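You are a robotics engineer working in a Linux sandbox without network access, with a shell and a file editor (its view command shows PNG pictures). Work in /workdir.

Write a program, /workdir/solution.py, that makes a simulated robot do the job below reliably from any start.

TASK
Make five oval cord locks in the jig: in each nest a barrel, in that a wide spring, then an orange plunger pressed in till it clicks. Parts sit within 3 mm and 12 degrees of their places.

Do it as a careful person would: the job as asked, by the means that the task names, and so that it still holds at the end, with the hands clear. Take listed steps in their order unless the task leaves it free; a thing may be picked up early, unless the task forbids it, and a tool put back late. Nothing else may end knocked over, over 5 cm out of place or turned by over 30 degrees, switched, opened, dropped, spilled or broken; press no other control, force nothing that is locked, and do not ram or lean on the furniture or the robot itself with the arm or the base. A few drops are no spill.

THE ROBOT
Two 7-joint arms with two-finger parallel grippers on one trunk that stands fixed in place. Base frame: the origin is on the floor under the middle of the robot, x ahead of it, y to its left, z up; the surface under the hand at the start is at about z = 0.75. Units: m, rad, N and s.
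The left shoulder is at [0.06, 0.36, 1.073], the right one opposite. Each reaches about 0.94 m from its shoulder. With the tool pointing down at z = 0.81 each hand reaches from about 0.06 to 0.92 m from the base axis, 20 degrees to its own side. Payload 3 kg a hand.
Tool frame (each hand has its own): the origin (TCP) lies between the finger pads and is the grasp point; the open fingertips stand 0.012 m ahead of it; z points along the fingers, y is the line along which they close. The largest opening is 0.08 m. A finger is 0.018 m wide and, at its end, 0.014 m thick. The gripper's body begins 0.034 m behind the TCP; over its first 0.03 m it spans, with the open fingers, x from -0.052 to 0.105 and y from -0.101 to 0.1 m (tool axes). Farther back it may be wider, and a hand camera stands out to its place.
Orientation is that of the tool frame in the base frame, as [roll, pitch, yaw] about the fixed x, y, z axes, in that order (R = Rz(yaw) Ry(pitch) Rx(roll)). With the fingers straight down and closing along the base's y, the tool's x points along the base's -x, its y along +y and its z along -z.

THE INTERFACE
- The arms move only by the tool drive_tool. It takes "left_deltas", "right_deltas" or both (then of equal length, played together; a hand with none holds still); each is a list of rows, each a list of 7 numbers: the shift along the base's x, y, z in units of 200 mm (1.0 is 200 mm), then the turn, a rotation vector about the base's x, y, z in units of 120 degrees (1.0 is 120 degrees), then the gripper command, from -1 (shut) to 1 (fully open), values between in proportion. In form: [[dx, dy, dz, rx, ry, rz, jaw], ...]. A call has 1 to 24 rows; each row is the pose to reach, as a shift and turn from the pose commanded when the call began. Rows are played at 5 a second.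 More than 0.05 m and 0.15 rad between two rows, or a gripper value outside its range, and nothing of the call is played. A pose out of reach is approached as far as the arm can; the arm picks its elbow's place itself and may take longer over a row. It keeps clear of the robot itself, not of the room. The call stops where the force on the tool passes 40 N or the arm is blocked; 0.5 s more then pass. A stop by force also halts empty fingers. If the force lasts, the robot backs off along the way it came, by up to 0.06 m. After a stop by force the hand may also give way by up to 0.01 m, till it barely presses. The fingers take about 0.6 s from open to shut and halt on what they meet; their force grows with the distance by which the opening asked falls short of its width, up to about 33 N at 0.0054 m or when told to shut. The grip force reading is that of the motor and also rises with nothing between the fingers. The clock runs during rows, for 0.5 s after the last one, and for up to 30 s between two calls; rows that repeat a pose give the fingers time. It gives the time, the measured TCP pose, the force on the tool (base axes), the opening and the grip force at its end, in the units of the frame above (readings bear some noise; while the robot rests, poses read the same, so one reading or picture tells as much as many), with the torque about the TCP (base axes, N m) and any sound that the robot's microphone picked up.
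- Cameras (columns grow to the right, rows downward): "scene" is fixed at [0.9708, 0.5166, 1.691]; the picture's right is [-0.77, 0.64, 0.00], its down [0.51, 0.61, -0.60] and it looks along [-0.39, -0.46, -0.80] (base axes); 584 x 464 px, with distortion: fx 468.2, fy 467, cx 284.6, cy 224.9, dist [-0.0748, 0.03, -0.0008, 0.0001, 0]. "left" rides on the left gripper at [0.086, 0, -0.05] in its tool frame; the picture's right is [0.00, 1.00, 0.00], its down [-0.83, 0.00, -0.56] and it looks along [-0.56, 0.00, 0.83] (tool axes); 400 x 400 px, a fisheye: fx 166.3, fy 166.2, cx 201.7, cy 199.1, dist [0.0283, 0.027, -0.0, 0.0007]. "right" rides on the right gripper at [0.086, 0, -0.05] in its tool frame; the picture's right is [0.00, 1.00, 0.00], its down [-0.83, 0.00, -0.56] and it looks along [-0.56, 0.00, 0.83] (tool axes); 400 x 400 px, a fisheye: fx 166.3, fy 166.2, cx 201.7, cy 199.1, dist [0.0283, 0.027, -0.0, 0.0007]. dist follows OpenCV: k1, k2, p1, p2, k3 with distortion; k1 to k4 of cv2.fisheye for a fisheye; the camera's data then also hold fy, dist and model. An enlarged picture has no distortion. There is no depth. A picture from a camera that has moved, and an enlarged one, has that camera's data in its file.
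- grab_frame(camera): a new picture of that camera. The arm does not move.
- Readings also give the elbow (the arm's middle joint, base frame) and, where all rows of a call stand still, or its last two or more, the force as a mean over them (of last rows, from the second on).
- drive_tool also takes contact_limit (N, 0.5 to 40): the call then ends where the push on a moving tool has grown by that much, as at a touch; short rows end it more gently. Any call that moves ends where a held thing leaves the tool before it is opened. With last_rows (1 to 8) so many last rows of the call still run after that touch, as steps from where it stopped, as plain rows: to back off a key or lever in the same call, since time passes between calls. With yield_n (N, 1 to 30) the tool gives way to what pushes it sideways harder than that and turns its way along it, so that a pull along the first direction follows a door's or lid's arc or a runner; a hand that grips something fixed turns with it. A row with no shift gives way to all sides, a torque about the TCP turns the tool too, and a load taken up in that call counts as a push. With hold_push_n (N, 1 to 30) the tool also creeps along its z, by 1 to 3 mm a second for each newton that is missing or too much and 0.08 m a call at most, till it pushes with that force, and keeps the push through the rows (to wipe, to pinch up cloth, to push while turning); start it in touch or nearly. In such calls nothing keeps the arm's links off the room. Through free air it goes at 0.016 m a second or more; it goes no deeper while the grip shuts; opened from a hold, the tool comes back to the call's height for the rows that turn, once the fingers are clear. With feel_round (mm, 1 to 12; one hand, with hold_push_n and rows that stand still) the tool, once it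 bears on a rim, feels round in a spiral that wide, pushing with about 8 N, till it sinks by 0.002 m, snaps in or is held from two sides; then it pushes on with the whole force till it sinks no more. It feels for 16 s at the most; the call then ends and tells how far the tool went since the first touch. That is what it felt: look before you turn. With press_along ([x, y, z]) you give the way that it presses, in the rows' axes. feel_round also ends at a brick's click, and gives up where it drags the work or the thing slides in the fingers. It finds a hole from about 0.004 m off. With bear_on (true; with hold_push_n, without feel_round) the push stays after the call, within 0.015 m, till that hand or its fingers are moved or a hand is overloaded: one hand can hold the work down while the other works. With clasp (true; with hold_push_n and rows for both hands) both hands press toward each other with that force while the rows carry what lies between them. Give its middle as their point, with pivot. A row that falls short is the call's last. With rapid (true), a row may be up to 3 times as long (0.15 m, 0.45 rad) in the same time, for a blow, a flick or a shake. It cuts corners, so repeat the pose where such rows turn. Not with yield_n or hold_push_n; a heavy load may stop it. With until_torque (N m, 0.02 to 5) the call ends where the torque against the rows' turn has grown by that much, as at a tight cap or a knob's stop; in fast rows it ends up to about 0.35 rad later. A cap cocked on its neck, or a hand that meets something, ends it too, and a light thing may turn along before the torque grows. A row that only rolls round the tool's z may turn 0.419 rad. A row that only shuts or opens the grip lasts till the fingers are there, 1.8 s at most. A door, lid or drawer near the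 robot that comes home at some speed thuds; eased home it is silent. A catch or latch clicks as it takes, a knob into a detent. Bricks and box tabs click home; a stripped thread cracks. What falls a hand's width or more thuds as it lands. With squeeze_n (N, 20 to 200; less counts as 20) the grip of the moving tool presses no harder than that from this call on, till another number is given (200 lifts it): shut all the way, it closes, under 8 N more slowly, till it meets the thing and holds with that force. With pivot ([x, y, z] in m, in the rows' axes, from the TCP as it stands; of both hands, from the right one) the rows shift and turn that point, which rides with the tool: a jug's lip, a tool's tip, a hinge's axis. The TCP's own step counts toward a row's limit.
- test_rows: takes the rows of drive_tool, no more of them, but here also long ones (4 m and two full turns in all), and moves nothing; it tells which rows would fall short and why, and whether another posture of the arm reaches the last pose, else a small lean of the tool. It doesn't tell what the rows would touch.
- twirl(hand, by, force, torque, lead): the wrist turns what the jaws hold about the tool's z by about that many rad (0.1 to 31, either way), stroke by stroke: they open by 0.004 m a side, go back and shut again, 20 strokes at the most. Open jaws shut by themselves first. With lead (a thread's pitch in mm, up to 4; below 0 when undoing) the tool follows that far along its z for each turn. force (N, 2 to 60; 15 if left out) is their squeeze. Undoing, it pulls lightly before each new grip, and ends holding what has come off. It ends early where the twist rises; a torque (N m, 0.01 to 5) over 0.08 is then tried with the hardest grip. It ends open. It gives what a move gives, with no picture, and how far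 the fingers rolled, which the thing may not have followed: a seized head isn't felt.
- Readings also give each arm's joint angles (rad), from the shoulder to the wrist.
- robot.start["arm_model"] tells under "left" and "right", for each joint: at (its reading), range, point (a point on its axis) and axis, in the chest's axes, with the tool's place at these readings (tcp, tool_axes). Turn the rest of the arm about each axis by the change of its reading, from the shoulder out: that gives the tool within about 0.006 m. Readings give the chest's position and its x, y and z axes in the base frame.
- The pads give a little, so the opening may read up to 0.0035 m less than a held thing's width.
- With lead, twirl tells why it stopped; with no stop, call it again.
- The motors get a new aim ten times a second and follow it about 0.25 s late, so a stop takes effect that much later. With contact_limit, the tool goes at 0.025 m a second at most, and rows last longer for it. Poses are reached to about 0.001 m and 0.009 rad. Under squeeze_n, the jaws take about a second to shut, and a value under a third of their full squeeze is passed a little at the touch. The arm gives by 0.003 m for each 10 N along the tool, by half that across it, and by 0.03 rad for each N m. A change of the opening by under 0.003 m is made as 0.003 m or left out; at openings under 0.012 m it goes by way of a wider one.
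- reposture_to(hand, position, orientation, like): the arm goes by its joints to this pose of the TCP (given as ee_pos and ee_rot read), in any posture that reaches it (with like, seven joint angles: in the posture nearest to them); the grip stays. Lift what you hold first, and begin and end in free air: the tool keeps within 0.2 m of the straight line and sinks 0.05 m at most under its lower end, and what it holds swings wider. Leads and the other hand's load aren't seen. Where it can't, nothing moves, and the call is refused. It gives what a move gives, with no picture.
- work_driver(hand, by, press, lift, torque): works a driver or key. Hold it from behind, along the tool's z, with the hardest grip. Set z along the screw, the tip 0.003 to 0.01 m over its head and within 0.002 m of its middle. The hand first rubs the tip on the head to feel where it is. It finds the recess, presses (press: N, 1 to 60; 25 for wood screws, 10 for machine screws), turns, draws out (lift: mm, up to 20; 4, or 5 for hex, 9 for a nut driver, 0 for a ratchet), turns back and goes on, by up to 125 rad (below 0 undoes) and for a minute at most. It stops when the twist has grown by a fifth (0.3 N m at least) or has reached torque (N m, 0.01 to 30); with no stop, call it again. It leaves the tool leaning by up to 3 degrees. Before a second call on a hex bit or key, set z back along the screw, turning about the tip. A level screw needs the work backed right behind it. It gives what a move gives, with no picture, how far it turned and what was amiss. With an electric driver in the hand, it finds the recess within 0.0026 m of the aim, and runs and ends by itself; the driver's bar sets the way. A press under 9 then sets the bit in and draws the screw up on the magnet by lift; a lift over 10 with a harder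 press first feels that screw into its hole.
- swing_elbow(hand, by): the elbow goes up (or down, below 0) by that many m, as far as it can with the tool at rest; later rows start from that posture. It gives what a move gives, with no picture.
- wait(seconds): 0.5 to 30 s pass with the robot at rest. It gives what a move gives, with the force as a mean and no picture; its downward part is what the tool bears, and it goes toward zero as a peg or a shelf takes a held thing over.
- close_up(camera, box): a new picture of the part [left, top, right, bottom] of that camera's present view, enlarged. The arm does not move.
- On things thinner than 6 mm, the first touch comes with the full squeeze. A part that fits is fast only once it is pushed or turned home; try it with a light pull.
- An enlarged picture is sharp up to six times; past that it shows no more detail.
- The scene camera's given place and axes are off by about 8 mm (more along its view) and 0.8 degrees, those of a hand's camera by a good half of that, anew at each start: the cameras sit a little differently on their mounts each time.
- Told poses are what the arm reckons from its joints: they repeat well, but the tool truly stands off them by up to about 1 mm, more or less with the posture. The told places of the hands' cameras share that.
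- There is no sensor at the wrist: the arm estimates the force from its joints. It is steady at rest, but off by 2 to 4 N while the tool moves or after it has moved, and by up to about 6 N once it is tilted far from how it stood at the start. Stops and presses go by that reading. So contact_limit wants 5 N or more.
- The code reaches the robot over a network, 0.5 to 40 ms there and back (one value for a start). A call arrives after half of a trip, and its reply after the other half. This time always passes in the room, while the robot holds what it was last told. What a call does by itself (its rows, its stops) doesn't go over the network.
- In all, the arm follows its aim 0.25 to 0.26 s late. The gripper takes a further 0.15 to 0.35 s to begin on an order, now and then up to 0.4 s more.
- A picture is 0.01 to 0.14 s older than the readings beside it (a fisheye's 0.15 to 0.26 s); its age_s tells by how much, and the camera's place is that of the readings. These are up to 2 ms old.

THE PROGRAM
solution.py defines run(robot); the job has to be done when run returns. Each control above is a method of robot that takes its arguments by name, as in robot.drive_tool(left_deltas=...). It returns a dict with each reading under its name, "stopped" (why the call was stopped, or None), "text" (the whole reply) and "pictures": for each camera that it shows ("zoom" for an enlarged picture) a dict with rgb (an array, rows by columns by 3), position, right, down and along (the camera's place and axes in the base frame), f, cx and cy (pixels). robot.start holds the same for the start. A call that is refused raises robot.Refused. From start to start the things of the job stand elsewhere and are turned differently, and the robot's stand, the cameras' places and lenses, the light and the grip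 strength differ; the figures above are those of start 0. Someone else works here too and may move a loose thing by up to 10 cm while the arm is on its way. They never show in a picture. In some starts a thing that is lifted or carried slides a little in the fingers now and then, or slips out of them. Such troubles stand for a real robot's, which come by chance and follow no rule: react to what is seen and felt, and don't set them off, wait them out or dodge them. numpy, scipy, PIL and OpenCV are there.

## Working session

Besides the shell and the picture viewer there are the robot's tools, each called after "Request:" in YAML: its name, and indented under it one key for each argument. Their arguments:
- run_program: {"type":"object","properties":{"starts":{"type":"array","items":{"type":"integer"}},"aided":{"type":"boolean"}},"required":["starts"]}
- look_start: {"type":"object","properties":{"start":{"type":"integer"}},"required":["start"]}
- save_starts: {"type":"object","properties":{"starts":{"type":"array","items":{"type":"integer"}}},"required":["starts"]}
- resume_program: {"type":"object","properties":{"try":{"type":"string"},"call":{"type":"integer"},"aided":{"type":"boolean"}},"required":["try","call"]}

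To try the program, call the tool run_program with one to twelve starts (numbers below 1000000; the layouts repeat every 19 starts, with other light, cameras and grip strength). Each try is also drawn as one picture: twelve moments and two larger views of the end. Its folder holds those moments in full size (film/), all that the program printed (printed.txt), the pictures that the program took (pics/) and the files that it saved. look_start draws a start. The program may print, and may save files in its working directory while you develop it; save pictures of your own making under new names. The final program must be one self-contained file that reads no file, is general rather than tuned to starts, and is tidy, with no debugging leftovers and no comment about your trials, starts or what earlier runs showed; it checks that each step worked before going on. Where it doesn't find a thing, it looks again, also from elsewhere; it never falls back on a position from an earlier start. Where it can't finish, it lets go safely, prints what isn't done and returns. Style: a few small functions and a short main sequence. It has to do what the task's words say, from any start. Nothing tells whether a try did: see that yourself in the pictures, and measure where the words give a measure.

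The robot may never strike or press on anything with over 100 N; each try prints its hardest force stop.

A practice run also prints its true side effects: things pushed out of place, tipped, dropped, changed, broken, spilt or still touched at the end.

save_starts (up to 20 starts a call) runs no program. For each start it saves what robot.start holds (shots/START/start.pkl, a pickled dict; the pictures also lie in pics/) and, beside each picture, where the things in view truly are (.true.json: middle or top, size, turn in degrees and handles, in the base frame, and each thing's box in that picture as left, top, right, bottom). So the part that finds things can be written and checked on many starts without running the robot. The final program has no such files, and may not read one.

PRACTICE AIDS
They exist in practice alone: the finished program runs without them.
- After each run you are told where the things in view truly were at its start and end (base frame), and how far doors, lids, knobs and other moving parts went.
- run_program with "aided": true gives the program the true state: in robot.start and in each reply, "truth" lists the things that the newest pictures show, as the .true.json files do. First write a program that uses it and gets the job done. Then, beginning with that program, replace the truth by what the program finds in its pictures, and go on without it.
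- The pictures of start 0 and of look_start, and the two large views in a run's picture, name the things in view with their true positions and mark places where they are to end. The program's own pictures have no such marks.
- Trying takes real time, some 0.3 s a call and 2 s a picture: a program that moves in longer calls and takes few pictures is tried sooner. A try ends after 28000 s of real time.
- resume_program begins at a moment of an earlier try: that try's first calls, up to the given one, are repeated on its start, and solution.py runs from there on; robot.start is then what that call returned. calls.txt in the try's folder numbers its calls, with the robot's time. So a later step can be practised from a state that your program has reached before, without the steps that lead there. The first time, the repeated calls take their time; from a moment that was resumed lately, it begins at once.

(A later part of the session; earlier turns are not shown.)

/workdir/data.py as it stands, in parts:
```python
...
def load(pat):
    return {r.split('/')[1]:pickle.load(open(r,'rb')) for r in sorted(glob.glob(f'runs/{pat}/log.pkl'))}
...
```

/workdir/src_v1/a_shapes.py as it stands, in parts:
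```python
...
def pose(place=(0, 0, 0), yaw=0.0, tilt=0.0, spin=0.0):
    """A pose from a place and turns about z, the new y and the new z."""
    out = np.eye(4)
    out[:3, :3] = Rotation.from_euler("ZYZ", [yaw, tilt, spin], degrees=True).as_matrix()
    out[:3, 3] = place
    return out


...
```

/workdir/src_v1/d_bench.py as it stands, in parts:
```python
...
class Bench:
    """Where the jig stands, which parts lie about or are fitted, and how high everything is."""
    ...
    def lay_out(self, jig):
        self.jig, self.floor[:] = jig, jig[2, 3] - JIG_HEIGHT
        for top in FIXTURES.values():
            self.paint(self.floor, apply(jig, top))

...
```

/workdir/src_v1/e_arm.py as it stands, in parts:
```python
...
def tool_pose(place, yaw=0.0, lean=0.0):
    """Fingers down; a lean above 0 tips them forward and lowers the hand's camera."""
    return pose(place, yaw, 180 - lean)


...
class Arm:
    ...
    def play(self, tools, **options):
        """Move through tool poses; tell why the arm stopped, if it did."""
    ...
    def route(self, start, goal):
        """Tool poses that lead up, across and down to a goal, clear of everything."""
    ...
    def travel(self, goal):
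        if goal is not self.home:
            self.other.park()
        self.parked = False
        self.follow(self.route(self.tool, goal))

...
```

```bash
cd /workdir && cat src/f_plan.py src/g_main.py
```

```text
# ---------------------------------------------------------------- choosing a grip

PAD_OFFSETS = np.array(list(product(range(-10, 11), [0], np.arange(22, -1, -1.0))))


def waists(part):
    """Lines of points for the pads to cover: how deep a point counts, the least total, and a cost."""
    shape, tilt = part.shape, tilt_of(part.at)
    low, high, good = {BARREL: (-6, 15, 40), SPRING: (-7, 8, 14),
                       PLUNGER: (-12, -3, 24) if tilt > 160 else (6, 13, 19.5)}[shape]
    firm, whole = (apply(part.at, np.outer(np.arange(*ends), UP)) for ends in ((low, high), shape.z[[0, -1]]))
    return [(firm, 3, good, 0), (firm, 3, 0.65 * good, 1),
            (whole + 0.3 * shape.r.max() * part.lying * UP, 8, 6, 4)]


def grips(part):
    """For each direction of the hand, a cost and the tool poses whose pads hold the part, best first."""
    yaws, points = bearing(part.at[:3, 2 if part.lying else 0]) + np.arange(0, 360, 15), part.points
    for (waist, depth, least, cost), yaw, lean in product(waists(part), yaws, range(-60, 61, 5)):
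        tool = tool_pose(waist.mean(0), yaw, lean)
        across = apply(inv(tool), points)[:, 1]
        tool[:3, 3] += tool[:3, 1] * (across.min() + across.max()) / 2
        x, _, z = (apply(inv(tool), waist) + PAD_OFFSETS[:, None] - 3 * UP).T
        hold = (9 - np.maximum(abs(x), abs(z))).clip(0, depth).sum(0) - 0.1 * abs(PAD_OFFSETS[:, 0])
        order = np.argsort(-hold.round(3), kind="stable")
        tools = np.repeat(tool[None], (hold >= least).sum(), 0)
        tools[:, :3, 3] -= PAD_OFFSETS[order[:len(tools)]] @ tool[:3, :3].T
        _, widthwise, endwise = abs(tool[:3, 1] @ part.at[:3, :3])
        askew = np.sqrt(1.001 - widthwise ** 2) if part.shape is not SPRING else endwise
        yield cost + 4 * askew + 6 * endwise * np.sqrt(1.001 - endwise ** 2), tools


@dataclass
class Move:
    arm: Arm
    tool: np.ndarray
    opening: float
    goal: np.ndarray


def plan(arms, part, goals, limit=np.inf):
    """The easiest way to bring a part to one of the (pose, cost) goals, or None."""
    bench, (grip_costs, groups) = arms[0].bench, zip(*grips(part))
    near, far = bench.heights(2, part), bench.heights(6, part)
    firsts = np.array([tools[0] for tools in groups])
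    openings = np.ptp(part.points @ firsts[:, :3, 1].T, axis=0) + PLAY
    seen_end_on = (unit(firsts[:, :3] @ arms[0].mount[:, 3] - part.place) @ part.at[:3, 2]) ** 8
    skewed = np.where(abs(firsts[:, :3, 1] @ part.at[:3, 2]) > 0.2, np.inf, 0)
    carries = [goal @ inv(part.at) for goal, _ in goals]
    costs = np.array([[arm.strain(carry @ firsts) + cost + (4 * seen_end_on + skewed if abs(goal[2, 2]) > 0.9 else 0)
                       for carry, (goal, cost) in zip(carries, goals)] for arm in arms])
    costs += np.array([[arm.strain(firsts) + grip_costs + 0.2 * arm.parked] for arm in arms])

    def clear(tools, carry, group):
        tools = tools[bench.gaps(far, carry @ tools, HAND) > 4]
        return tools[bench.gaps(near, carry @ tools, fingers(openings[group])) > 1.3]

    at_part = cache(lambda group: clear(groups[group], np.eye(4), group))
    at_both = cache(lambda carry, group: clear(at_part(group), carries[carry], group)[:1].copy())
    for _ in range(30):
        order = zip(*np.unravel_index(np.argsort(costs, axis=None)[:(costs < limit).sum()], costs.shape))
        choice = next((c for c in order if len(at_part(c[2])) and len(at_both(*c[1:]))), None)
        if choice is None:
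            break
        arm, carry, group = choice
        tool = at_both(carry, group)[0]
        if arms[arm].can_visit([tool, carries[carry] @ tool]):
            return Move(arms[arm], tool, openings[group], goals[carry][0])
        costs[choice] = np.inf
        costs[arm][:, firsts[:, :3, 1] @ tool[:3, 1] > 0.9] += 0.3
        costs[arm, carry] += 0.3
    return None


def set_down_goals(bench, part):
    """Poses on free spots of the board from which a part is easy to take, with their costs."""
    shape, heights, spots = part.shape, bench.heights(6, part), bench.spots(SET_DOWN_AREA, 20)
    bare = np.uint8(heights < spots[:, 2].min() + 1)
    room = bench.under(cv2.distanceTransform(bare, cv2.DIST_L2, 3), spots)
    spots = spots[room > 16]
    costs = (25 / room[room > 16]) ** 2 + (spots[:, 1] / 150) ** 2
    goals = []
    for yaw in range(90, 271, 30):
        next_grips = np.array([tool_pose(spot + 24 * UP, yaw, -52) for spot in spots])
        lying = costs + 4.5 + abs(yaw - 180) / 30 + 3 * (bench.gaps(heights, next_grips, HAND) < 6)
        ways = [(90, yaw, part.spin)] if part.lying else [(110, yaw, 0), (110, yaw, 180)]
        goals += [(k, way, lying[k]) for k in np.argsort(lying)[:12:2] for way in ways]
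    for tilt, yaw in product({BARREL: [0, 8], SPRING: [0, 10, 170], PLUNGER: []}[shape], range(0, 360, 30)):
        standing = costs + abs(np.sin(np.radians(yaw))) + 4 * np.sin(np.radians(tilt))
        goals += [(k, (tilt, yaw), standing[k]) for k in np.argsort(standing)[:18:3]]
    return [(shifted(resting(shape, *way), spots[k] + 0.5 * UP), cost) for k, way, cost in goals]



# ---------------------------------------------------------------- the steps of the job

BARREL_SEAT = 4.8  # a seated barrel's middle above the jig's top
SEAT = {BARREL: 0, SPRING: -4.5, PLUNGER: 18}  # a fitted part's middle above the barrel's
RELEASE = {BARREL: 0.3, SPRING: 16, PLUNGER: 20}  # the same, where the fingers let go
DEPTH = {BARREL: 9.5, SPRING: 6, PLUNGER: 8.5}  # how deep the part is in its hole by then
SUNK = {BARREL: Sunk(BARREL, -BARREL_SEAT), PLUNGER: Sunk(PLUNGER, -3)}


def find_jig(arms):
    for arm, (x, y) in product(arms, [(600, 0), (660, 150), (520, 200)]):
        arm.travel(tool_pose((x, y * np.sign(arm.shoulder[1]), TABLE + 300)))
        wide = arm.look(arm.tool[:3, 3] + [50, 0, -270], 330).from_above(200, 640)
        middle = wide.eye * [1, 1, 0] + [150, 0, TABLE + JIG_HEIGHT]
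        guesses = slide(JIG, wide, [pose(middle, yaw) for yaw in range(-88, 90, 4)], 250, 3, 4)
        jig, score = best_fit(JIG, [wide], guesses, (90, 90, 0.1, 0.01, 0.01, 90), reach=8)
        if score > 0.2:
            views = [arm.watch(jig[:3, 3], 135, (-60, y, 270)) for y in (-70, 70)]
            jig, score = best_fit(JIG, views, slide(JIG, views[0], [jig], 20, 1, 1), (90, 90, 9, 0.01, 0.01, 90), reach=6)
            if score > SEEN:
                return jig
    raise Mishap("the jig was not found")


def set_up(arms, bench):
    """Find the jig, calibrate both cameras beside it, and measure it again with them."""
    bench.lay_out(find_jig(arms))
    for arm in arms:
        arm.calibrate()
    views = [arms[-1].watch(bench.jig[:3, 3], 130, (-40, y, 170)) for y in (-60, 60)]
    jig, score = best_fit(JIG, views, slide(JIG, views[0], [bench.jig], 20, 1, 1), (90, 90, 9, 0.01, 0.01, 90), reach=6)
    if score < SEEN:
        raise Mishap("the jig was lost from sight")
    bench.lay_out(jig)


def survey(arms, bench, offset):
    """Look over the whole workplace for loose parts."""
    for y, x in product(np.linspace(330, -290, 5), (-145, 25)):
        point = apply(bench.jig, (x, y, -20))
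        bench.note(nearest_arm(arms, point).watch(point, 110, offset))


def inspect(arm, part):
    """Look at a remembered part and its neighbours again, and measure how it rests now."""
    bench, shape, side = arm.bench, part.shape, np.sign(arm.shoulder[1])
    wide = arm.watch(part.place, 75, (30, -40 * side, 150))
    bench.note(wide)
    part = min((p for p in bench.loose if p.shape is shape and norm(p.place - part.place) < 45),
               key=lambda p: norm(p.place - part.place), default=None)
    if part:
        bench.loose.remove(part)
        part = measure(part, [wide, arm.watch(part.place, 26, (10, 30 * side, 65))])
    if part is None or part.score < SEEN:
        raise Mishap(f"the {shape.name} is not where it was seen")
    bench.loose.append(part)
    return part


def measure(part, views):
    """The exact pose, from two views, of a part that is roughly known from the first."""
    shape, (first, second) = part.shape, views
    other = rough_fit(shape, second, part.place * [1, 1, 0] + UP * part.points[:, 2].min(), 10)
    rays = np.transpose([part.place - first.eye, second.eye - other.place])
    crossing = first.eye + rays[:, 0] * np.linalg.lstsq(rays, second.eye - first.eye, rcond=None)[0][0]
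    guesses = [other.at] + [shifted(p.at, crossing - p.place) for p in (other, part)]
    guesses = [refine(shape, views, at, LOOSE) for at in guesses]
    part = Part(shape, *close_fit(shape, views, guesses + [at @ pose(tilt=180) for at in guesses], LOOSE))
    if shape is SPRING and tilt_of(part.at) > 90:  # of the poses that look alike, take the plainest
        part.at = part.at @ pose(tilt=180)
    if shape is SPRING or part.lying:
        part.at = pose(part.place, bearing(part.at[:3, 2]), tilt_of(part.at), part.spin)
    return part


def seat_of(bench, nest):
    """The pose of the barrel in a nest, as last seen or as it is to be."""
    return bench.nests[nest][0].at if bench.nests[nest] else bench.jig @ pose((0, nest, BARREL_SEAT))


def rim_of(bench, nest):
    """The middle of the opening that takes a nest's next part."""
    return apply(seat_of(bench, nest), UP * (BARREL.z[-1] if bench.nests[nest] else -BARREL_SEAT))


def nest_goals(bench, shape):
    ways = product(range(0, 360, 30), (0, 180)) if shape is SPRING else [(0, 0), (180, 0)]
    return [(seat_of(bench, nest) @ pose(RELEASE[shape] * UP, *way), 0.15 * rank)
            for way in ways for rank, nest in enumerate(bench.waiting_for(shape))]


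def pick(move, part):
    """Take a part up; give its pose in the tool's frame."""
    arm = move.arm
    arm.opening = move.opening
    arm.travel(shifted(move.tool, 32 * UP))
    at, score = close_fit(part.shape, [arm.look(part.place, 22)], [part.at], (9, 9, 0.2, 1, 1, 9))
    if score < SEEN or norm(at[:3, 3] - part.place) > 3:
        raise Mishap(f"the {part.shape.name} has moved")
    if arm.lower(shifted(move.tool, at[:3, 3] - part.place), 3) > 1.5:
        raise Mishap(f"the fingers met something beside the {part.shape.name}")
    arm.grip(0)
    if not arm.holding or arm.width > move.opening - 3:
        raise Mishap(f"the fingers missed the {part.shape.name}")
    arm.bench.loose.remove(part)
    held = inv(arm.tool) @ at
    held[1, 3] = 0
    arm.lift(30)
    return held


def see_held(arm, shape, held):
    """Measure how a part sits in the fingers now."""
    if not arm.holding:
        raise Mishap(f"the {shape.name} slipped out of the fingers")
    tool = arm.tool
    at = tool @ held
    view = arm.look(at[:3, 3], 24)
    shape, depths, slack = (HELD_SPRING, [0], (9, 9, 0.1, 9, 9, 20)) if shape is SPRING else (shape, (0, -4, 4), LOOSE)
    guesses = [turned(shifted(at, depth * view.camera[:3, 2]), turn * tool[:3, 1])
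               for depth, turn in product(depths, (0, -10, 10))]
    at, score = close_fit(shape, [view], guesses, slack, 7, view.camera)
    return inv(tool) @ at if score > SEEN else held


def fit_seat(bench, nest, views):
    """Measure the empty nest, or the barrel in it."""
    shape, turn = (SUNK[BARREL], 0.3) if bench.nests[nest] else (NEST, 0.01)
    guesses = slide(shape, views[-1], [seat_of(bench, nest)], 4, 1, 0.4)
    at, score = best_fit(shape, views, guesses, (9, 9, 0.2, 0.01, 0.01, turn))
    if score < SEEN:
        raise Mishap("the nest does not look as it should")
    return at


def insert(move, shape, held, nest):
    """Line the held part up over its nest and lower it in, feeling round if it meets the rim."""
    arm, views = move.arm, []
    in_seat = inv(seat_of(arm.bench, nest)) @ move.goal
    arm.travel(shifted(move.goal @ inv(held), (DEPTH[shape] + 25) * UP))
    for _ in range(2):
        held = see_held(arm, shape, held)
        views.append(arm.look(apply(arm.bench.jig, (0, nest, 0 if shape is BARREL else 13)), 24))
        tool = fit_seat(arm.bench, nest, views) @ in_seat @ inv(held)
        arm.follow(straight(arm.tool, shifted(tool, (DEPTH[shape] + 4) * UP), 8))
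    for x, y in [(0, 0), (1, 0), (-1, 0), (0, 1), (0, -1), (2, 0), (-2, 0)]:
        arm.follow(straight(arm.tool, shifted(tool, (x, y, DEPTH[shape] + 3)), 5))
        if arm.lower(shifted(tool, (x, y, 0)), 1) < DEPTH[shape] - 3.5:
            return
    raise Mishap(f"the {shape.name} does not go in")


def set_down(arm, shape, held, goal):
    arm.travel(shifted(goal @ inv(held), 15 * UP))
    if abs(goal[2, 2]) > 0.9:
        held = see_held(arm, shape, held)
    arm.lower(goal @ inv(held), 1.5)


def let_go(arm):
    if arm.opening == 0:
        arm.grip(max(arm.width + PLAY - 1, 14))
    arm.lift(30)


def see_fitted(arm, shape, nest):
    """The part as it sits in or on a nest, or None."""
    bench, seat = arm.bench, seat_of(arm.bench, nest)
    at, rim = shifted(seat, SEAT[shape] * UP), rim_of(bench, nest)
    if shape is SPRING:
        view = arm.watch(rim, 15, (0, 0, 170))
        mouth = apply(fit_seat(bench, nest, [view]), ring(6.7, 8.2, 13.5 * UP)[:, :3])
        part = Part(shape, *close_fit(shape, [view.through(mouth)], [at], (1, 1, 0.2, 1, 1, 20), 1.5))
        if part.score > 0.25:
            return Part(shape, at)
    views = [arm.watch(rim + 9 * UP, 24, (-35, y, 55)) for y in (-25, 25)]
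    if shape is not SPRING:
        part = Part(shape, *close_fit(SUNK[shape], views, [shifted(at, z * UP) for z in (0, 4, 8)], LOOSE))
    if part.score < SURE:
        part = measure(rough_fit(shape, views[0], rim, 12), views)
    return part if part.score > SURE else None


def press(arms, nest):
    """Press the plunger in a nest down with the shut fingers till it clicks."""
    bench = arms[0].bench
    head = apply(bench.nests[nest][-1].at, PLUNGER.z[-1] * UP)
    tools = np.array([tool_pose(head, yaw, lean) @ pose((-9 if lean else 0, 0, -12))
                      for yaw, lean in product((0, -20, 20), range(0, 41, 5))])
    tools = tools[bench.gaps(bench.heights(7), tools, HAND) > 8]
    arm, tool = min(product(arms, tools), key=lambda way: way[0].strain(way[1]) + 0.3 * way[0].parked)
    arm.opening = 0
    arm.travel(shifted(tool, 10 * UP))
    for force in (20, 30, 38):
        if nest not in bench.clicked:
            arm.follow(straight(arm.tool, shifted(tool, 3 * UP), 5))
            arm.lower(shifted(tool, -20 * UP), 1, force)
    arm.lift(30)
    if nest not in bench.clicked:
        raise Mishap("a plunger did not click")


def carry(move, part, nest):
    """Take a part up and put it into a nest or on the board; if that fails, put it back."""
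    arm, shape, held = move.arm, part.shape, None
    try:
        held = pick(move, part)
        if nest is None:
            set_down(arm, shape, held, move.goal)
        else:
            insert(move, shape, held, nest)
    except Mishap:
        if held is not None and arm.holding:
            set_down(arm, shape, held, part.at)
        raise
    finally:
        let_go(arm)


def fit(arms, part):
    """Bring a part into a nest, if need be by way of a place where it is easier to take."""
    bench, shape = arms[0].bench, part.shape
    for limit in (5.5, 7, np.inf):
        part = inspect(nearest_arm(arms, part.place), part)
        move = (plan(arms, part, nest_goals(bench, shape), limit)
                or plan(arms, part, set_down_goals(bench, part)))
        if move is None:
            break
        nest = bench.nest_at(move.goal[:3, 3])
        carry(move, part, nest)
        if nest is not None:
            if not confirm(move.arm, shape, nest):
                raise Mishap(f"the {shape.name} does not sit in its place")
            return
        part = Part(shape, move.goal)
    raise Mishap(f"no grip on the {shape.name} is free")


def confirm(arm, shape, nest):
    """Count a part as fitted if it is seen in its place, and as loose if it sits askew."""
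    bench, part = arm.bench, see_fitted(arm, shape, nest)
    bench.loose = [p for p in bench.loose if bench.nest_at(p.place) != nest]
    fitted = part and close(part.at, bench.jig @ pose((0, nest, BARREL_SEAT + SEAT[shape])), 2.8, 7)
    if part:
        (bench.nests[nest] if fitted else bench.loose).append(part)
    return fitted


def search(arms, bench, count):
    """Look for loose parts afresh, each time from another side, and into the waiting nests."""
    survey(arms, bench, (-20 * (count % 3), 25 * (-1) ** count, 170))
    for shape in LAYERS:
        for nest in bench.waiting_for(shape):
            confirm(nearest_arm(arms, seat_of(bench, nest)[:3, 3]), shape, nest)
        if bench.waiting_for(shape):
            return


def next_step(arms, bench, skip):
    """Press a plunger that waits for it, or else fit a part of the lowest layer that lacks one."""
    for nest, parts in bench.nests.items():
        if len(parts) == len(LAYERS) and nest not in bench.clicked:
            return press(arms, nest)
    shape = next(filter(bench.waiting_for, LAYERS))
    parts = distinct(p for p in bench.loose if p.shape is shape)[:len(bench.waiting_for(shape))]
    if not parts:
        raise Mishap(f"no {shape.name} is in sight")
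    return fit(arms, sorted(parts, key=lambda p: p.place[1])[skip % len(parts)])


def undone(bench):
    stages = [shape.name for shape in LAYERS] + ["click"]
    return [f"nest {number} lacks its {stages[len(parts)]}"
            for number, (nest, parts) in enumerate(bench.nests.items(), 1)
            if len(parts) < len(LAYERS) or nest not in bench.clicked]


def assemble(arms, bench):
    mishaps = searched = 0
    for _ in range(70):
        if not undone(bench) or mishaps > 20:
            return
        try:
            if searched < mishaps:
                searched = mishaps
                search(arms, bench, mishaps)
            else:
                next_step(arms, bench, mishaps)
        except Mishap as mishap:
            print(f"Looking again: {mishap}.")
            mishaps += 1


def run(robot):
    bench = Bench()
    arms = right, left = Arm(robot, "right", bench), Arm(robot, "left", bench)
    right.other, left.other = left, right
    try:
        set_up(arms, bench)
        survey(arms, bench, (0, 0, 190))
        assemble(arms, bench)
        for arm in arms:
            arm.park()
    except (Mishap, robot.Refused) as mishap:
        print(f"Stopped: {mishap}.")
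    print("Not done: " + ", ".join(undone(bench)) if undone(bench) else "All five cord locks are made.")
```

```bash
cd /workdir && cat devtail.py && cat build.sh ed.py mi.sh && cat sv.py && ls runs | tail -20
```

```text
# ======== dev hooks
import pickle as _pk, time as _tm, traceback as _tb
np.set_printoptions(precision=1, suppress=True, linewidth=200)
_LOG=[]; _S=dict(truth=[],t=0,mis=0); _F=open('log.txt','w')
_N={'barrel':'oval barrel','spring':'wide spring','plunger':'oval plunger'}
def _p(*a): print('%6.1f'%_S['t'],*a,file=_F,flush=True)
def _name(sh):
    for n in ('BARREL','SPRING','HELD_SPRING','PLUNGER','JIG','FINGERS','NEST'):
        if globals().get(n) is sh: return n
    return 'SUNK[%s]'%_name(sh.shape)
def _d(at): return '%s yaw %.0f tilt %.0f'%(at[:3,3],bearing(at[:3,1]),tilt_of(at))
def _err(sh,at):
    n=_N.get(getattr(getattr(sh,'shape',sh),'name',None)); T=[t for t in _S['truth'] if t['name']==n]
    if not T: return ''
    t=min(T,key=lambda t:norm(np.array(t['centre'])*1e3-at[:3,3]))
    return 'err %s yaw %.0f tilt %.0f'%(at[:3,3]-np.array(t['centre'])*1e3,0 if 'spring' in n else (bearing(at[:3,1])-t['yaw']+90)%180-90,tilt_of(at)-t['tilt'])
class _Robot:
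    def __init__(s,r): s._r=r
    def __getattr__(s,k):
        a=getattr(s._r,k)
        if k in('start','Refused'): return a
        def f(**kw):
            o=a(**kw); _S['t']=o.get('time_s',_S['t']); _S['truth']=o.get('truth') or _S['truth']
            if _S['t']>2200: raise _Abort()
            if k=='reposture_to': _p('   REPOSTURE')
            if k=='test_rows':
                if 'every row' not in o['text']: _p('   test:',o['text'].replace('\n',' ')[:150])
            elif o.get('stopped'): _p('   STOP',o['stopped'][:110],[o[h+'_contact_force'] for h in('left','right') if h+'_deltas' in kw])
            for l in o['text'].split('\n'):
                if 'heard' in l: _p('   ',l,[x for x in o if x not in s._r.start])
            return o
        return f
def _wrap(owner,name,post=None,pre=None):
    g=globals()
    if owner is None and name not in g: return
    old=g[name] if owner is None else getattr(owner,name)
    def new(*a,**k):
        if pre: pre(*a,**k)
        t=_tm.process_time(); r=old(*a,**k); _S['dt']=_tm.process_time()-t
        if post: post(r,*a,**k)
        return r
    if owner is None: g[name]=new
    else: setattr(owner,name,new)
def _look(v,arm,*a):
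    import sys
    v.idx=len(_LOG); _LOG.append(dict(jpg=cv2.imencode('.png',v.rgb)[1],camera=v.camera,f=v.f,centre=v.centre,tool=arm.tool,side=arm.side,truth=_S['truth'],tag=sys._getframe(2).f_code.co_name+'/'+sys._getframe(3).f_code.co_name,fits=[],t=_S['t'],point=a[0]))
_wrap(Arm,'look',_look)
_wrap(View,'through',lambda r,v,*a:setattr(r,'idx',v.idx))
def _bf(r,sh,views,g,*a,**k):
    import sys
    if sys._getframe(2).f_code.co_name=='rough_fit': return
    for v in views:
        if hasattr(v,'idx'): _LOG[v.idx]['fits'].append((_name(sh),r[0],r[1]))
    i=getattr(views[-1],'idx',-1)
    _p('  fit #%d'%i,_LOG[i]['tag'].replace('/new','').replace('watch/',''),_name(sh),'%.2f'%r[1],_d(r[0]),_err(sh,r[0]))
_wrap(None,'best_fit',_bf)
def _note(r,b,v): _LOG[v.idx]['fits']+=[(_name(p.shape),p.at,p.score) for p in b.loose]
_wrap(Bench,'note',_note)
_wrap(None,'survey',lambda r,a,b,*x:_p('SURVEY cpu %.0f'%_S['dt'],' '.join('%s%.2f(%.0f,%.0f)'%(p.shape.name[0],p.score,*p.place[:2]) for p in sorted(b.loose,key=lambda p:p.shape.name))))
def _tl(t): return 'yaw %.0f lean %.0f'%((bearing(t[:3,1])+90)%360-180,np.degrees(np.arcsin(-t[2,0])))
def _plan(m,arms,part,goals,*a):
    _p('PLAN',part.shape.name,'(%.0f,%.0f) tilt %.0f'%(*part.place[:2],tilt_of(part.at)),'cpu %.1f'%_S['dt'],m and '%s %s -> %s %s held %s'%(m.arm.side,_tl(m.tool),_d(m.goal),_tl(m.goal@inv(part.at)@m.tool),(inv(m.tool)@part.at)[:3,3]))
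_wrap(None,'plan',_plan)
_wrap(Arm,'lower',lambda r,arm,*a,**k:_p('  lower left %.1f'%r))
_wrap(Arm,'grip',lambda r,arm,o:_p('  grip %.1f -> %.1f'%(o,arm.width),np.array(arm.reading[arm.side+'_joint angles'])))
class _Abort(BaseException): pass
def _mi(s,*a):
    Exception.__init__(s,*a); _p('MISHAP',*a); _S['mis']+=1
    if _S['mis']>MAXMIS: raise _Abort()
Mishap.__init__=_mi
MAXMIS=6
_run=run
def run(robot):
    try: _run(_Robot(robot))
    except _Abort: print('aborted')
    except Exception: print(_tb.format_exc()[-900:]); _p(_tb.format_exc())
    _pk.dump(_LOG,open('log.pkl','wb')); print('time %.0f pics %d cpu %.0f'%(_S['t'],len(_LOG),_tm.process_time()))
#!/bin/sh
cd /workdir; python - "$@" <<'PY'
import glob,sys
s='\n\n\n'.join(open(f).read().strip('\n') for f in sorted(glob.glob('src/*.py')))+'\n'
for extra in sys.argv[1:]: s+=open(extra).read()
compile(s,'solution.py','exec');open('solution.py','w').write(s);print(s.count('\n'),'lines')
PY
def sub(f,a,b):
    s=open(f).read(); assert s.count(a)==1,(f,a,s.count(a)); open(f,'w').write(s.replace(a,b))
def func(f,name,new):
    """replace a top-level function"""
    import re
    s=open(f).read(); m=re.search(r'^def %s\(.*?(?=^\S|\Z)'%name,s,re.S|re.M); assert m,name
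    open(f,'w').write(s[:m.start()]+(new.strip('\n')+'\n\n\n' if new else '')+s[m.end():])
A,B,C,D,E,F,G=['src/'+n for n in ('a_shapes.py','b_vision.py','c_find.py','d_bench.py','e_arm.py','f_plan.py','g_main.py')]
#!/bin/sh
# mi.sh N runs... : N lines before each mishap
n=$1; shift
for r in "$@"; do for f in runs/$r/log.txt; do echo "== $f"; grep -v 'test:' $f | grep -B$n MISHAP | sed 's/the force on the tool changed by as much as was asked; the commanded pose now *l*//; s/; the commanded pose is now the measured one//' | cut -c1-190; done; done
# usage: sv.py run "idx" [cols] [size] [nofit]
import sys,glob,pickle
from data import *
for f in sorted(glob.glob('src/*.py')): exec(compile(open(f).read(),f,'exec'))
np.set_printoptions(precision=2,suppress=True,linewidth=190)
def getlog(run): return pickle.load(open(glob.glob(f'runs/{run}/log.pkl')[0],'rb'))
def mk(e): return View(cv2.imdecode(e['jpg'],1),e['camera'],e['f'],e['centre'])
def draw(e,size=400,fits=None):
    v=mk(e);sc=size/400;im=cv2.resize((255*(v.rgb/255)**.75).astype(np.uint8),(size,size),interpolation=cv2.INTER_AREA if sc<1 else cv2.INTER_CUBIC)
    for n,at,s in (e['fits'] if fits is None else fits):
        for u in (v.outline(eval(n),at)[1]+.5)*sc-.5:
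            if np.all(abs(u)<5000): cv2.circle(im,tuple(np.rint(u*4).astype(int)),2,(0,255,0) if 'BARREL' in n else (255,0,255) if 'SPRING' in n else (0,255,255),-1,cv2.LINE_AA,2)
    return im
if __name__=='__main__':
    L=getlog(sys.argv[1]);a=sys.argv[2]
    I=[i for i,e in enumerate(L) if a in e['tag']] if a[0].isalpha() and not a.startswith('range') else list(eval(a))
    cols=int(sys.argv[3]) if len(sys.argv)>3 else 5;size=int(sys.argv[4]) if len(sys.argv)>4 else 300
    sheet([draw(L[i],size,[] if len(sys.argv)>5 else None) for i in I],'pics/a.png',cols,labels=['%d %s %s'%(i,L[i]['tag'],'%.2f'%L[i]['fits'][-1][2] if L[i]['fits'] else '') for i in I])
002_start3
003_start3
004_start3
005_start3
006_start3
007_start19
007_start23
007_start24
007_start27
007_start29
007_start32
008_start2
009_start1
009_start2
009_start3
009_start4
010_start1
010_start2
010_start3
010_start4
```

```bash
cd /workdir && cat data.py | head -50; grep -h "see_fitted" runs/010*/log.txt | grep -v "SPRING" | awk '{print $4,$5,$6}' | sort | uniq -c | sort -k3,3 -k4,4n | awk '{printf "%s %s x%s; ", $3,$4,$1}'; python sv.py 010_start1 "[172,173]" 2 500
```

```text
import pickle,glob,numpy as np,cv2
from PIL import Image
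def load(pat):
    return {r.split('/')[1]:pickle.load(open(r,'rb')) for r in sorted(glob.glob(f'runs/{pat}/log.pkl'))}
def sheet(ims,out,cols,size=None,labels=None):
    if size: ims=[cv2.resize(np.ascontiguousarray(i),(size,size),interpolation=cv2.INTER_AREA if size<i.shape[0] else cv2.INTER_CUBIC) for i in ims]
    h=max(i.shape[0] for i in ims);w=max(i.shape[1] for i in ims)
    W=np.zeros((h*((len(ims)+cols-1)//cols),w*min(cols,len(ims)),3),np.uint8)
    for k,i in enumerate(ims):
        if i.ndim==2: i=np.dstack([i]*3)
        W[h*(k//cols):h*(k//cols)+i.shape[0],w*(k%cols):w*(k%cols)+i.shape[1]]=i
        if labels: cv2.putText(W,str(labels[k]),(w*(k%cols)+2,h*(k//cols)+12),0,0.42,(0,255,0),1)
    Image.fromarray(W).save(out)
BARREL 0.20 x1; BARREL 0.21 x1; BARREL 0.22 x2; PLUNGER 0.23 x3; PLUNGER 0.24 x1; PLUNGER 0.25 x2; PLUNGER 0.26 x1; PLUNGER 0.27 x2; SUNK[BARREL] 0.15 x1; SUNK[BARREL] 0.16 x3; SUNK[BARREL] 0.59 x2; SUNK[BARREL] 0.64 x3; SUNK[BARREL] 0.65 x4; SUNK[BARREL] 0.66 x4; SUNK[BARREL] 0.67 x3; SUNK[BARREL] 0.68 x3; SUNK[BARREL] 0.69 x3; SUNK[BARREL] 0.70 x1; SUNK[BARREL] 0.71 x3; SUNK[BARREL] 0.72 x3; SUNK[BARREL] 0.73 x3; SUNK[BARREL] 0.74 x3; SUNK[BARREL] 0.75 x1; SUNK[BARREL] 0.76 x3; SUNK[BARREL] 0.78 x1; SUNK[BARREL] 0.79 x2; SUNK[BARREL] 0.80 x1; SUNK[PLUNGER] 0.15 x1; SUNK[PLUNGER] 0.16 x1; SUNK[PLUNGER] 0.17 x3; SUNK[PLUNGER] 0.18 x1; SUNK[PLUNGER] 0.20 x2; SUNK[PLUNGER] 0.49 x1; SUNK[PLUNGER] 0.55 x1; SUNK[PLUNGER] 0.57 x1; SUNK[PLUNGER] 0.62 x1; SUNK[PLUNGER] 0.64 x1; SUNK[PLUNGER] 0.65 x2; SUNK[PLUNGER] 0.66 x3; SUNK[PLUNGER] 0.67 x3; SUNK[PLUNGER] 0.69 x1; SUNK[PLUNGER] 0.70 x2; SUNK[PLUNGER] 0.71 x3; SUNK[PLUNGER] 0.73 x1; SUNK[PLUNGER] 0.76 x1; 
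```

View /workdir/pics/a.png

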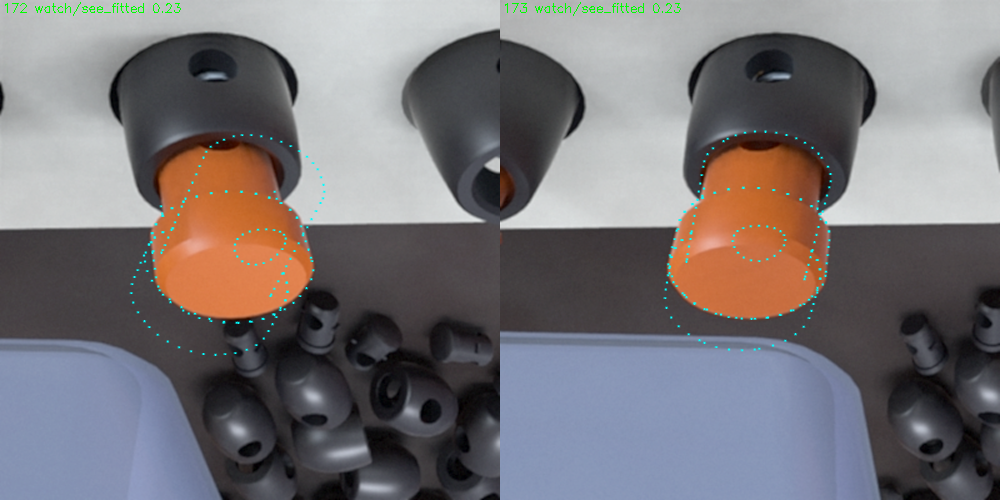

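```bash
cd /workdir && grep -h "see_fitted SUNK.PLUNGER" runs/010*/log.txt | awk '$6>0.4' | cut -c1-170
```

```text
 685.8   fit #119 see_fitted SUNK[PLUNGER] 0.55 [ 685.8 -112.9  803.9] yaw 90 tilt 1 err [ 0.8 -0.9 -0.1] yaw -0 tilt 1
 937.9   fit #152 see_fitted SUNK[PLUNGER] 0.67 [683.8 -20.5 804.5] yaw 90 tilt 2 err [-0.2 -0.5  0.5] yaw 1 tilt 2
 992.5   fit #161 see_fitted SUNK[PLUNGER] 0.70 [685.6 -66.6 804.2] yaw 89 tilt 1 err [ 0.6 -0.6  0.2] yaw 0 tilt 1
1110.5   fit #173 see_fitted SUNK[PLUNGER] 0.49 [686.   24.8 804.4] yaw 87 tilt 5 err [ 2.  -0.2  0.4] yaw -3 tilt 5
1195.3   fit #185 see_fitted SUNK[PLUNGER] 0.69 [683.6  25.  805. ] yaw 90 tilt 2 err [-0.4  0.   1. ] yaw -0 tilt 2
1281.8   fit #196 see_fitted SUNK[PLUNGER] 0.57 [686.3  70.6 804. ] yaw 90 tilt 1 err [ 1.3 -0.4 -0. ] yaw -0 tilt 1
 610.6   fit #112 see_fitted SUNK[PLUNGER] 0.65 [ 784.  -161.   804.2] yaw 90 tilt 2 err [-1.   1.   0.2] yaw -1 tilt 2
 710.1   fit #124 see_fitted SUNK[PLUNGER] 0.67 [ 785.  -115.9  803.9] yaw 90 tilt 1 err [-0.   0.1 -0.1] yaw -0 tilt 1
 770.7   fit #133 see_fitted SUNK[PLUNGER] 0.67 [784.2 -70.  803.6] yaw 88 tilt 1 err [ 0.2  0.  -0.4] yaw -1 tilt 1
 837.7   fit #142 see_fitted SUNK[PLUNGER] 0.66 [785.1 -22.9 804.1] yaw 90 tilt 1 err [-0.9  0.1  0.1] yaw -1 tilt 1
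 899.8   fit #151 see_fitted SUNK[PLUNGER] 0.64 [785.2  22.5 803.9] yaw 91 tilt 2 err [-0.8  1.5 -0.1] yaw 1 tilt 2
 980.3   fit #164 see_fitted SUNK[PLUNGER] 0.66 [ 735.4 -161.8  804.2] yaw 90 tilt 1 err [-0.6  0.2  0.2] yaw 1 tilt 1
1081.0   fit #176 see_fitted SUNK[PLUNGER] 0.71 [ 734.1 -115.   804.4] yaw 90 tilt 2 err [0.1 0.  0.4] yaw -1 tilt 2
1137.7   fit #185 see_fitted SUNK[PLUNGER] 0.76 [735.2 -70.4 804.1] yaw 90 tilt 1 err [ 0.2 -0.4  0.1] yaw 1 tilt 1
1362.5   fit #213 see_fitted SUNK[PLUNGER] 0.73 [735.3 -24.  804.3] yaw 92 tilt 2 err [0.3 0.  0.3] yaw 1 tilt 2
1451.5   fit #224 see_fitted SUNK[PLUNGER] 0.66 [734.3  21.3 804.4] yaw 89 tilt 2 err [-0.7  0.3  0.4] yaw -1 tilt 2
 924.3   fit #148 see_fitted SUNK[PLUNGER] 0.65 [ 685.1 -112.5  804.7] yaw 90 tilt 1 err [ 0.1 -0.5  0.7] yaw -2 tilt 1
1023.4   fit #160 see_fitted SUNK[PLUNGER] 0.71 [686.1 -66.8 804.2] yaw 89 tilt 1 err [0.1 0.2 0.2] yaw -1 tilt 1
1089.0   fit #169 see_fitted SUNK[PLUNGER] 0.70 [684.6  27.2 805.1] yaw 90 tilt 2 err [-0.4  0.2  1.1] yaw -0 tilt 2
1323.7   fit #198 see_fitted SUNK[PLUNGER] 0.62 [684.8 -19.9 805. ] yaw 90 tilt 1 err [-0.2  0.1  1. ] yaw -0 tilt 1
1392.9   fit #207 see_fitted SUNK[PLUNGER] 0.71 [685.4  72.  804.5] yaw 90 tilt 1 err [0.4 0.  0.5] yaw -1 tilt 1
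```

```bash
cd /workdir && grep -h "see_fitted SPRING" runs/010*/log.txt runs/009*/log.txt | awk '{print $6}' | sort -n | tr '\n' ' '; echo; grep -n "SURVEY\|MISHAP\|REPOST" runs/010_start3/log.txt | cut -c1-260; grep "grip" runs/010_start3/log.txt | cut -c1-100 | sed -n '1,200p' | awk 'NR%2==1' | head -40
```

```text
0.07 0.08 0.08 0.10 0.16 0.18 0.34 0.36 0.38 0.39 0.40 0.40 0.40 0.42 0.44 0.45 0.45 0.45 0.45 0.46 0.46 0.46 0.47 0.47 0.47 0.48 
6: 105.8 SURVEY cpu 34 b0.78(645,61) b0.77(532,160) b0.72(646,-116) b0.67(674,19) b0.60(750,138) b0.47(726,36) b0.45(749,-181) b0.42(726,-105) p0.89(538,-72) p0.83(604,-259) p0.79(575,-190) p0.77(579,-313) p0.62(552,-241) s0.79(574,66) s0.78(540,-28) s0.75(607
143: 610.5 MISHAP the left hand did not arrive (stopped in row 8 (left hand): the held thing left the tool; the commanded pose is now the measured one)
145: 681.7 SURVEY cpu 29 b0.47(726,36) b0.42(748,41) p0.88(538,-72) p0.83(605,-258) p0.83(575,-190) p0.81(579,-313) p0.64(554,-241) s0.41(858,124) s0.41(506,-290) s0.40(650,194)
149: 703.3 MISHAP the spring is not where it was seen
150: 774.0 SURVEY cpu 31 b0.48(715,-182) b0.47(726,36) b0.41(778,-214) b0.41(499,-168) p0.85(538,-72) p0.82(579,-314) p0.81(576,-190) p0.74(605,-259) p0.66(553,-241) s0.44(697,46) s0.42(653,196)
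154: 795.1 MISHAP the spring is not where it was seen
155: 860.8 SURVEY cpu 26 b0.41(499,-168) b0.40(750,41) p0.89(538,-72) p0.85(603,-256) p0.81(575,-190) p0.79(578,-313) p0.66(552,-240) s0.43(652,195)
244:1231.4 MISHAP the right hand did not arrive (it fell short)
245:1281.7    REPOSTURE
246:1281.7 MISHAP the right hand did not arrive (out of reach)
247:1354.0 SURVEY cpu 31 b0.47(502,-102) b0.44(712,39) b0.42(502,-290) b0.41(502,-200) b0.41(499,-168) p0.83(605,-258) s0.42(714,-89)
 127.6   grip 0.0 -> 24.8 [-0.1  0.8  0.5  1.9 -0.5  0.6 -0.8]
 171.5   grip 0.0 -> 24.8 [ 0.4  0.9  0.2  1.6 -0.4  0.6  0.7]
 219.9   grip 0.0 -> 24.8 [ 0.7  0.8 -0.2  1.7 -0.   0.7  1.9]
 261.9   grip 0.0 -> 24.8 [ 0.2  0.9  0.1  1.6 -0.2  0.5  0.2]
 313.6   grip 0.0 -> 24.1 [ 0.6  0.9  0.3  1.7 -1.8  0.7 -0.9]
 354.2   grip 0.0 -> 23.8 [ 0.1  0.9  0.5  1.6 -0.2  0.9 -2.1]
 402.1   grip 0.0 -> 10.4 [ 0.5  0.5 -0.   2.2  0.2  0.3 -0.5]
 439.1   grip 0.0 -> 10.8 [ 0.5  0.6 -0.   2.1  0.1  0.4 -0.4]
 483.5   grip 0.0 -> 10.8 [ 0.9  0.6 -0.3  2.1 -1.6  0.4 -0.7]
 519.8   grip 0.0 -> 11.2 [ 0.9  0.8 -0.3  1.8  0.5  0.6 -1. ]
 564.5   grip 0.0 -> 11.2 [ 1.1  0.8 -0.6  1.9  0.4  0.7  1.9]
 606.9   grip 0.0 -> 11.2 [ 0.8  0.7 -0.6  2.   0.5  0.6  1.6]
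 897.4   grip 0.0 -> 10.8 [ 1.   0.9 -0.7  1.9  0.7  0.8  1.7]
 950.6   grip 0.0 -> 19.1 [ 2.5 -0.8 -2.3  2.3 -2.4  0.7 -1. ]
1014.8   grip 0.0 -> 27.4 [ 2.5 -1.4 -1.9  2.  -1.6  1.2 -1.4]
1051.0   grip 0.0 -> 19.1 [ 2.7 -1.2 -2.   2.1 -2.2  1.1 -1.2]
1111.9   grip 0.0 -> 19.1 [ 2.4 -1.3 -1.9  1.8 -1.4  1.9 -0. ]
1168.2   grip 0.0 -> 19.4 [ 1.9 -1.4 -1.9  2.4 -1.9  1.1  1. ]
1202.2   grip 0.0 -> 19.1 [ 2.7 -1.2 -2.   2.1 -2.2  1.2 -1.2]
1402.0   grip 0.0 -> 19.1 [ 0.1  0.5  0.   2.2 -2.5  0.3 -0.4]
```

```bash
cd /workdir && python - <<'E'
import pickle,numpy as np
np.set_printoptions(precision=3,suppress=True,linewidth=180)
s=pickle.load(open('shots/0/start.pkl','rb'))
for side in('right','left'):
    m=s['arm_model'][side]
    for k,v in m.items(): print(side,k,np.array(v).round(3).tolist())
E
```

```text
right at [0.283, -0.124, 0.1, 2.287, 0.015, 0.979, 0.374]
right range [[-2.862, 2.862], [-1.728, 1.728], [-2.862, 2.862], [0.105, 3.037], [-2.862, 2.862], [-0.576, 3.124], [-3.648, 2.077]]
right point [[0.06, -0.36, 0.0], [0.06, -0.36, 0.0], [0.022, -0.371, 0.314], [0.098, -0.34, 0.324], [0.437, -0.206, 0.178], [0.437, -0.206, 0.178], [0.519, -0.174, 0.071]]
right axis [[0.0, 0.0, 1.0], [-0.279, 0.96, 0.0], [-0.119, -0.035, 0.992], [-0.372, 0.928, -0.012], [0.772, 0.303, -0.558], [-0.365, 0.931, 0.0], [-0.0, -0.0, -1.0]]
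  File "<stdin>", line 6, in <module>
numpy._core._exceptions._UFuncOutputCastingError: Cannot cast ufunc 'multiply' output from dtype('float64') to dtype('bool') with casting rule 'same_kind'
```

```bash
cd /workdir && cat > x1.py <<'E'

np.set_printoptions(precision=2, suppress=True, linewidth=200)
def run(robot):
    bench = Bench()
    arms = right, left = Arm(robot, "right", bench), Arm(robot, "left", bench)
    right.other, left.other = left, right
    bench.lay_out(pose((735,-70,780.7)))
    F=open('log.txt','w')
    def q(tag): print(tag,right.reading['time_s'],np.array(right.reading['right_joint angles']),np.array(right.reading['right_elbow']),file=F,flush=True)
    rng=np.random.default_rng(0)
    for k in range(10):
        for j in range(2):
            t=tool_pose((rng.uniform(560,740),rng.uniform(-300,0),900),rng.uniform(-60,160),rng.uniform(-40,40))
            try: right.travel(t)
            except Mishap as m: print(m,file=F)
            q('work')
        if k>=5:
            right.reading=robot.swing_elbow(hand='right',by=0.2); q('swing'); print(right.reading['text'][:200].replace('\n',' '),file=F)
        way=right.route(right.tool,right.home)
        for i in range(0,len(way)-1,4):
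            right.play(way[i:i+5]); q('   ')
        right.parked=True
        way=right.route(right.tool,tool_pose((590,-50,950)))
        for i in range(0,len(way)-1,4):
            right.play(way[i:i+5]); q('      ')
E
./build.sh x1.py
```

```text
1139 lines
```

Request:
run_program:
  starts: [3]
  aided: true

```text
start 3: the program ran to its end; ended at 260 s after 122 calls; force stops 0; side effects: none; picture: runs/011_start3/film.png
truly, at the start (base frame, m): oval barrel middle [0.531, 0.161, 0.76], turned -83.0 degrees; wide spring middle [0.574, 0.067, 0.766], turned 108.0 degrees; oval barrel middle [0.749, 0.138, 0.775], turned -102.0 degrees; wide spring middle [0.539, -0.027, 0.756], turned -101.0 degrees; oval barrel middle [0.674, 0.018, 0.773], turned -82.0 degrees; wide spring middle [0.625, 0.241, 0.766], turned 85.0 degrees; oval barrel middle [0.647, -0.115, 0.773], turned 174.0 degrees; wide spring middle [0.609, -0.106, 0.766], turned -132.0 degrees; oval barrel middle [0.642, 0.062, 0.773], turned 167.0 degrees; wide spring middle [0.569, -0.133, 0.766], turned -27.0 degrees; oval plunger middle [0.578, -0.314, 0.766], turned 145.0 degrees; oval plunger middle [0.603, -0.257, 0.766], turned -97.0 degrees; oval plunger middle [0.575, -0.19, 0.766], turned -90.0 degrees; oval plunger middle [0.553, -0.239, 0.763], turned -63.0 degrees; oval plunger middle [0.538, -0.072, 0.757], turned 161.0 degrees; cord lock barrel middle [0.786, 0.302, 0.758], turned -149.0 degrees
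truly, at the end (base frame, m): oval barrel middle [0.531, 0.161, 0.76], turned -83.0 degrees; wide spring middle [0.574, 0.067, 0.766], turned 108.0 degrees; oval barrel middle [0.749, 0.138, 0.775], turned -102.0 degrees; wide spring middle [0.539, -0.027, 0.756], turned -101.0 degrees; oval barrel middle [0.674, 0.018, 0.773], turned -82.0 degrees; wide spring middle [0.625, 0.241, 0.766], turned 85.0 degrees; oval barrel middle [0.647, -0.115, 0.773], turned 174.0 degrees; wide spring middle [0.609, -0.106, 0.766], turned -132.0 degrees; oval barrel middle [0.642, 0.062, 0.773], turned 167.0 degrees; wide spring middle [0.569, -0.133, 0.766], turned -27.0 degrees; oval plunger middle [0.578, -0.314, 0.766], turned 145.0 degrees; oval plunger middle [0.603, -0.257, 0.766], turned -97.0 degrees; oval plunger middle [0.575, -0.19, 0.766], turned -90.0 degrees; oval plunger middle [0.553, -0.239, 0.763], turned -63.0 degrees; oval plunger middle [0.538, -0.072, 0.757], turned 161.0 degrees; cord lock board middle [0.675, -0.07, 0.759], turned -90.0 degrees
truly, parts that move: tall cupboard left door turns from 0 (shut) to 100 (open) degrees: 0 at the start, 0 to 0 on the way, 0 at the end
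```

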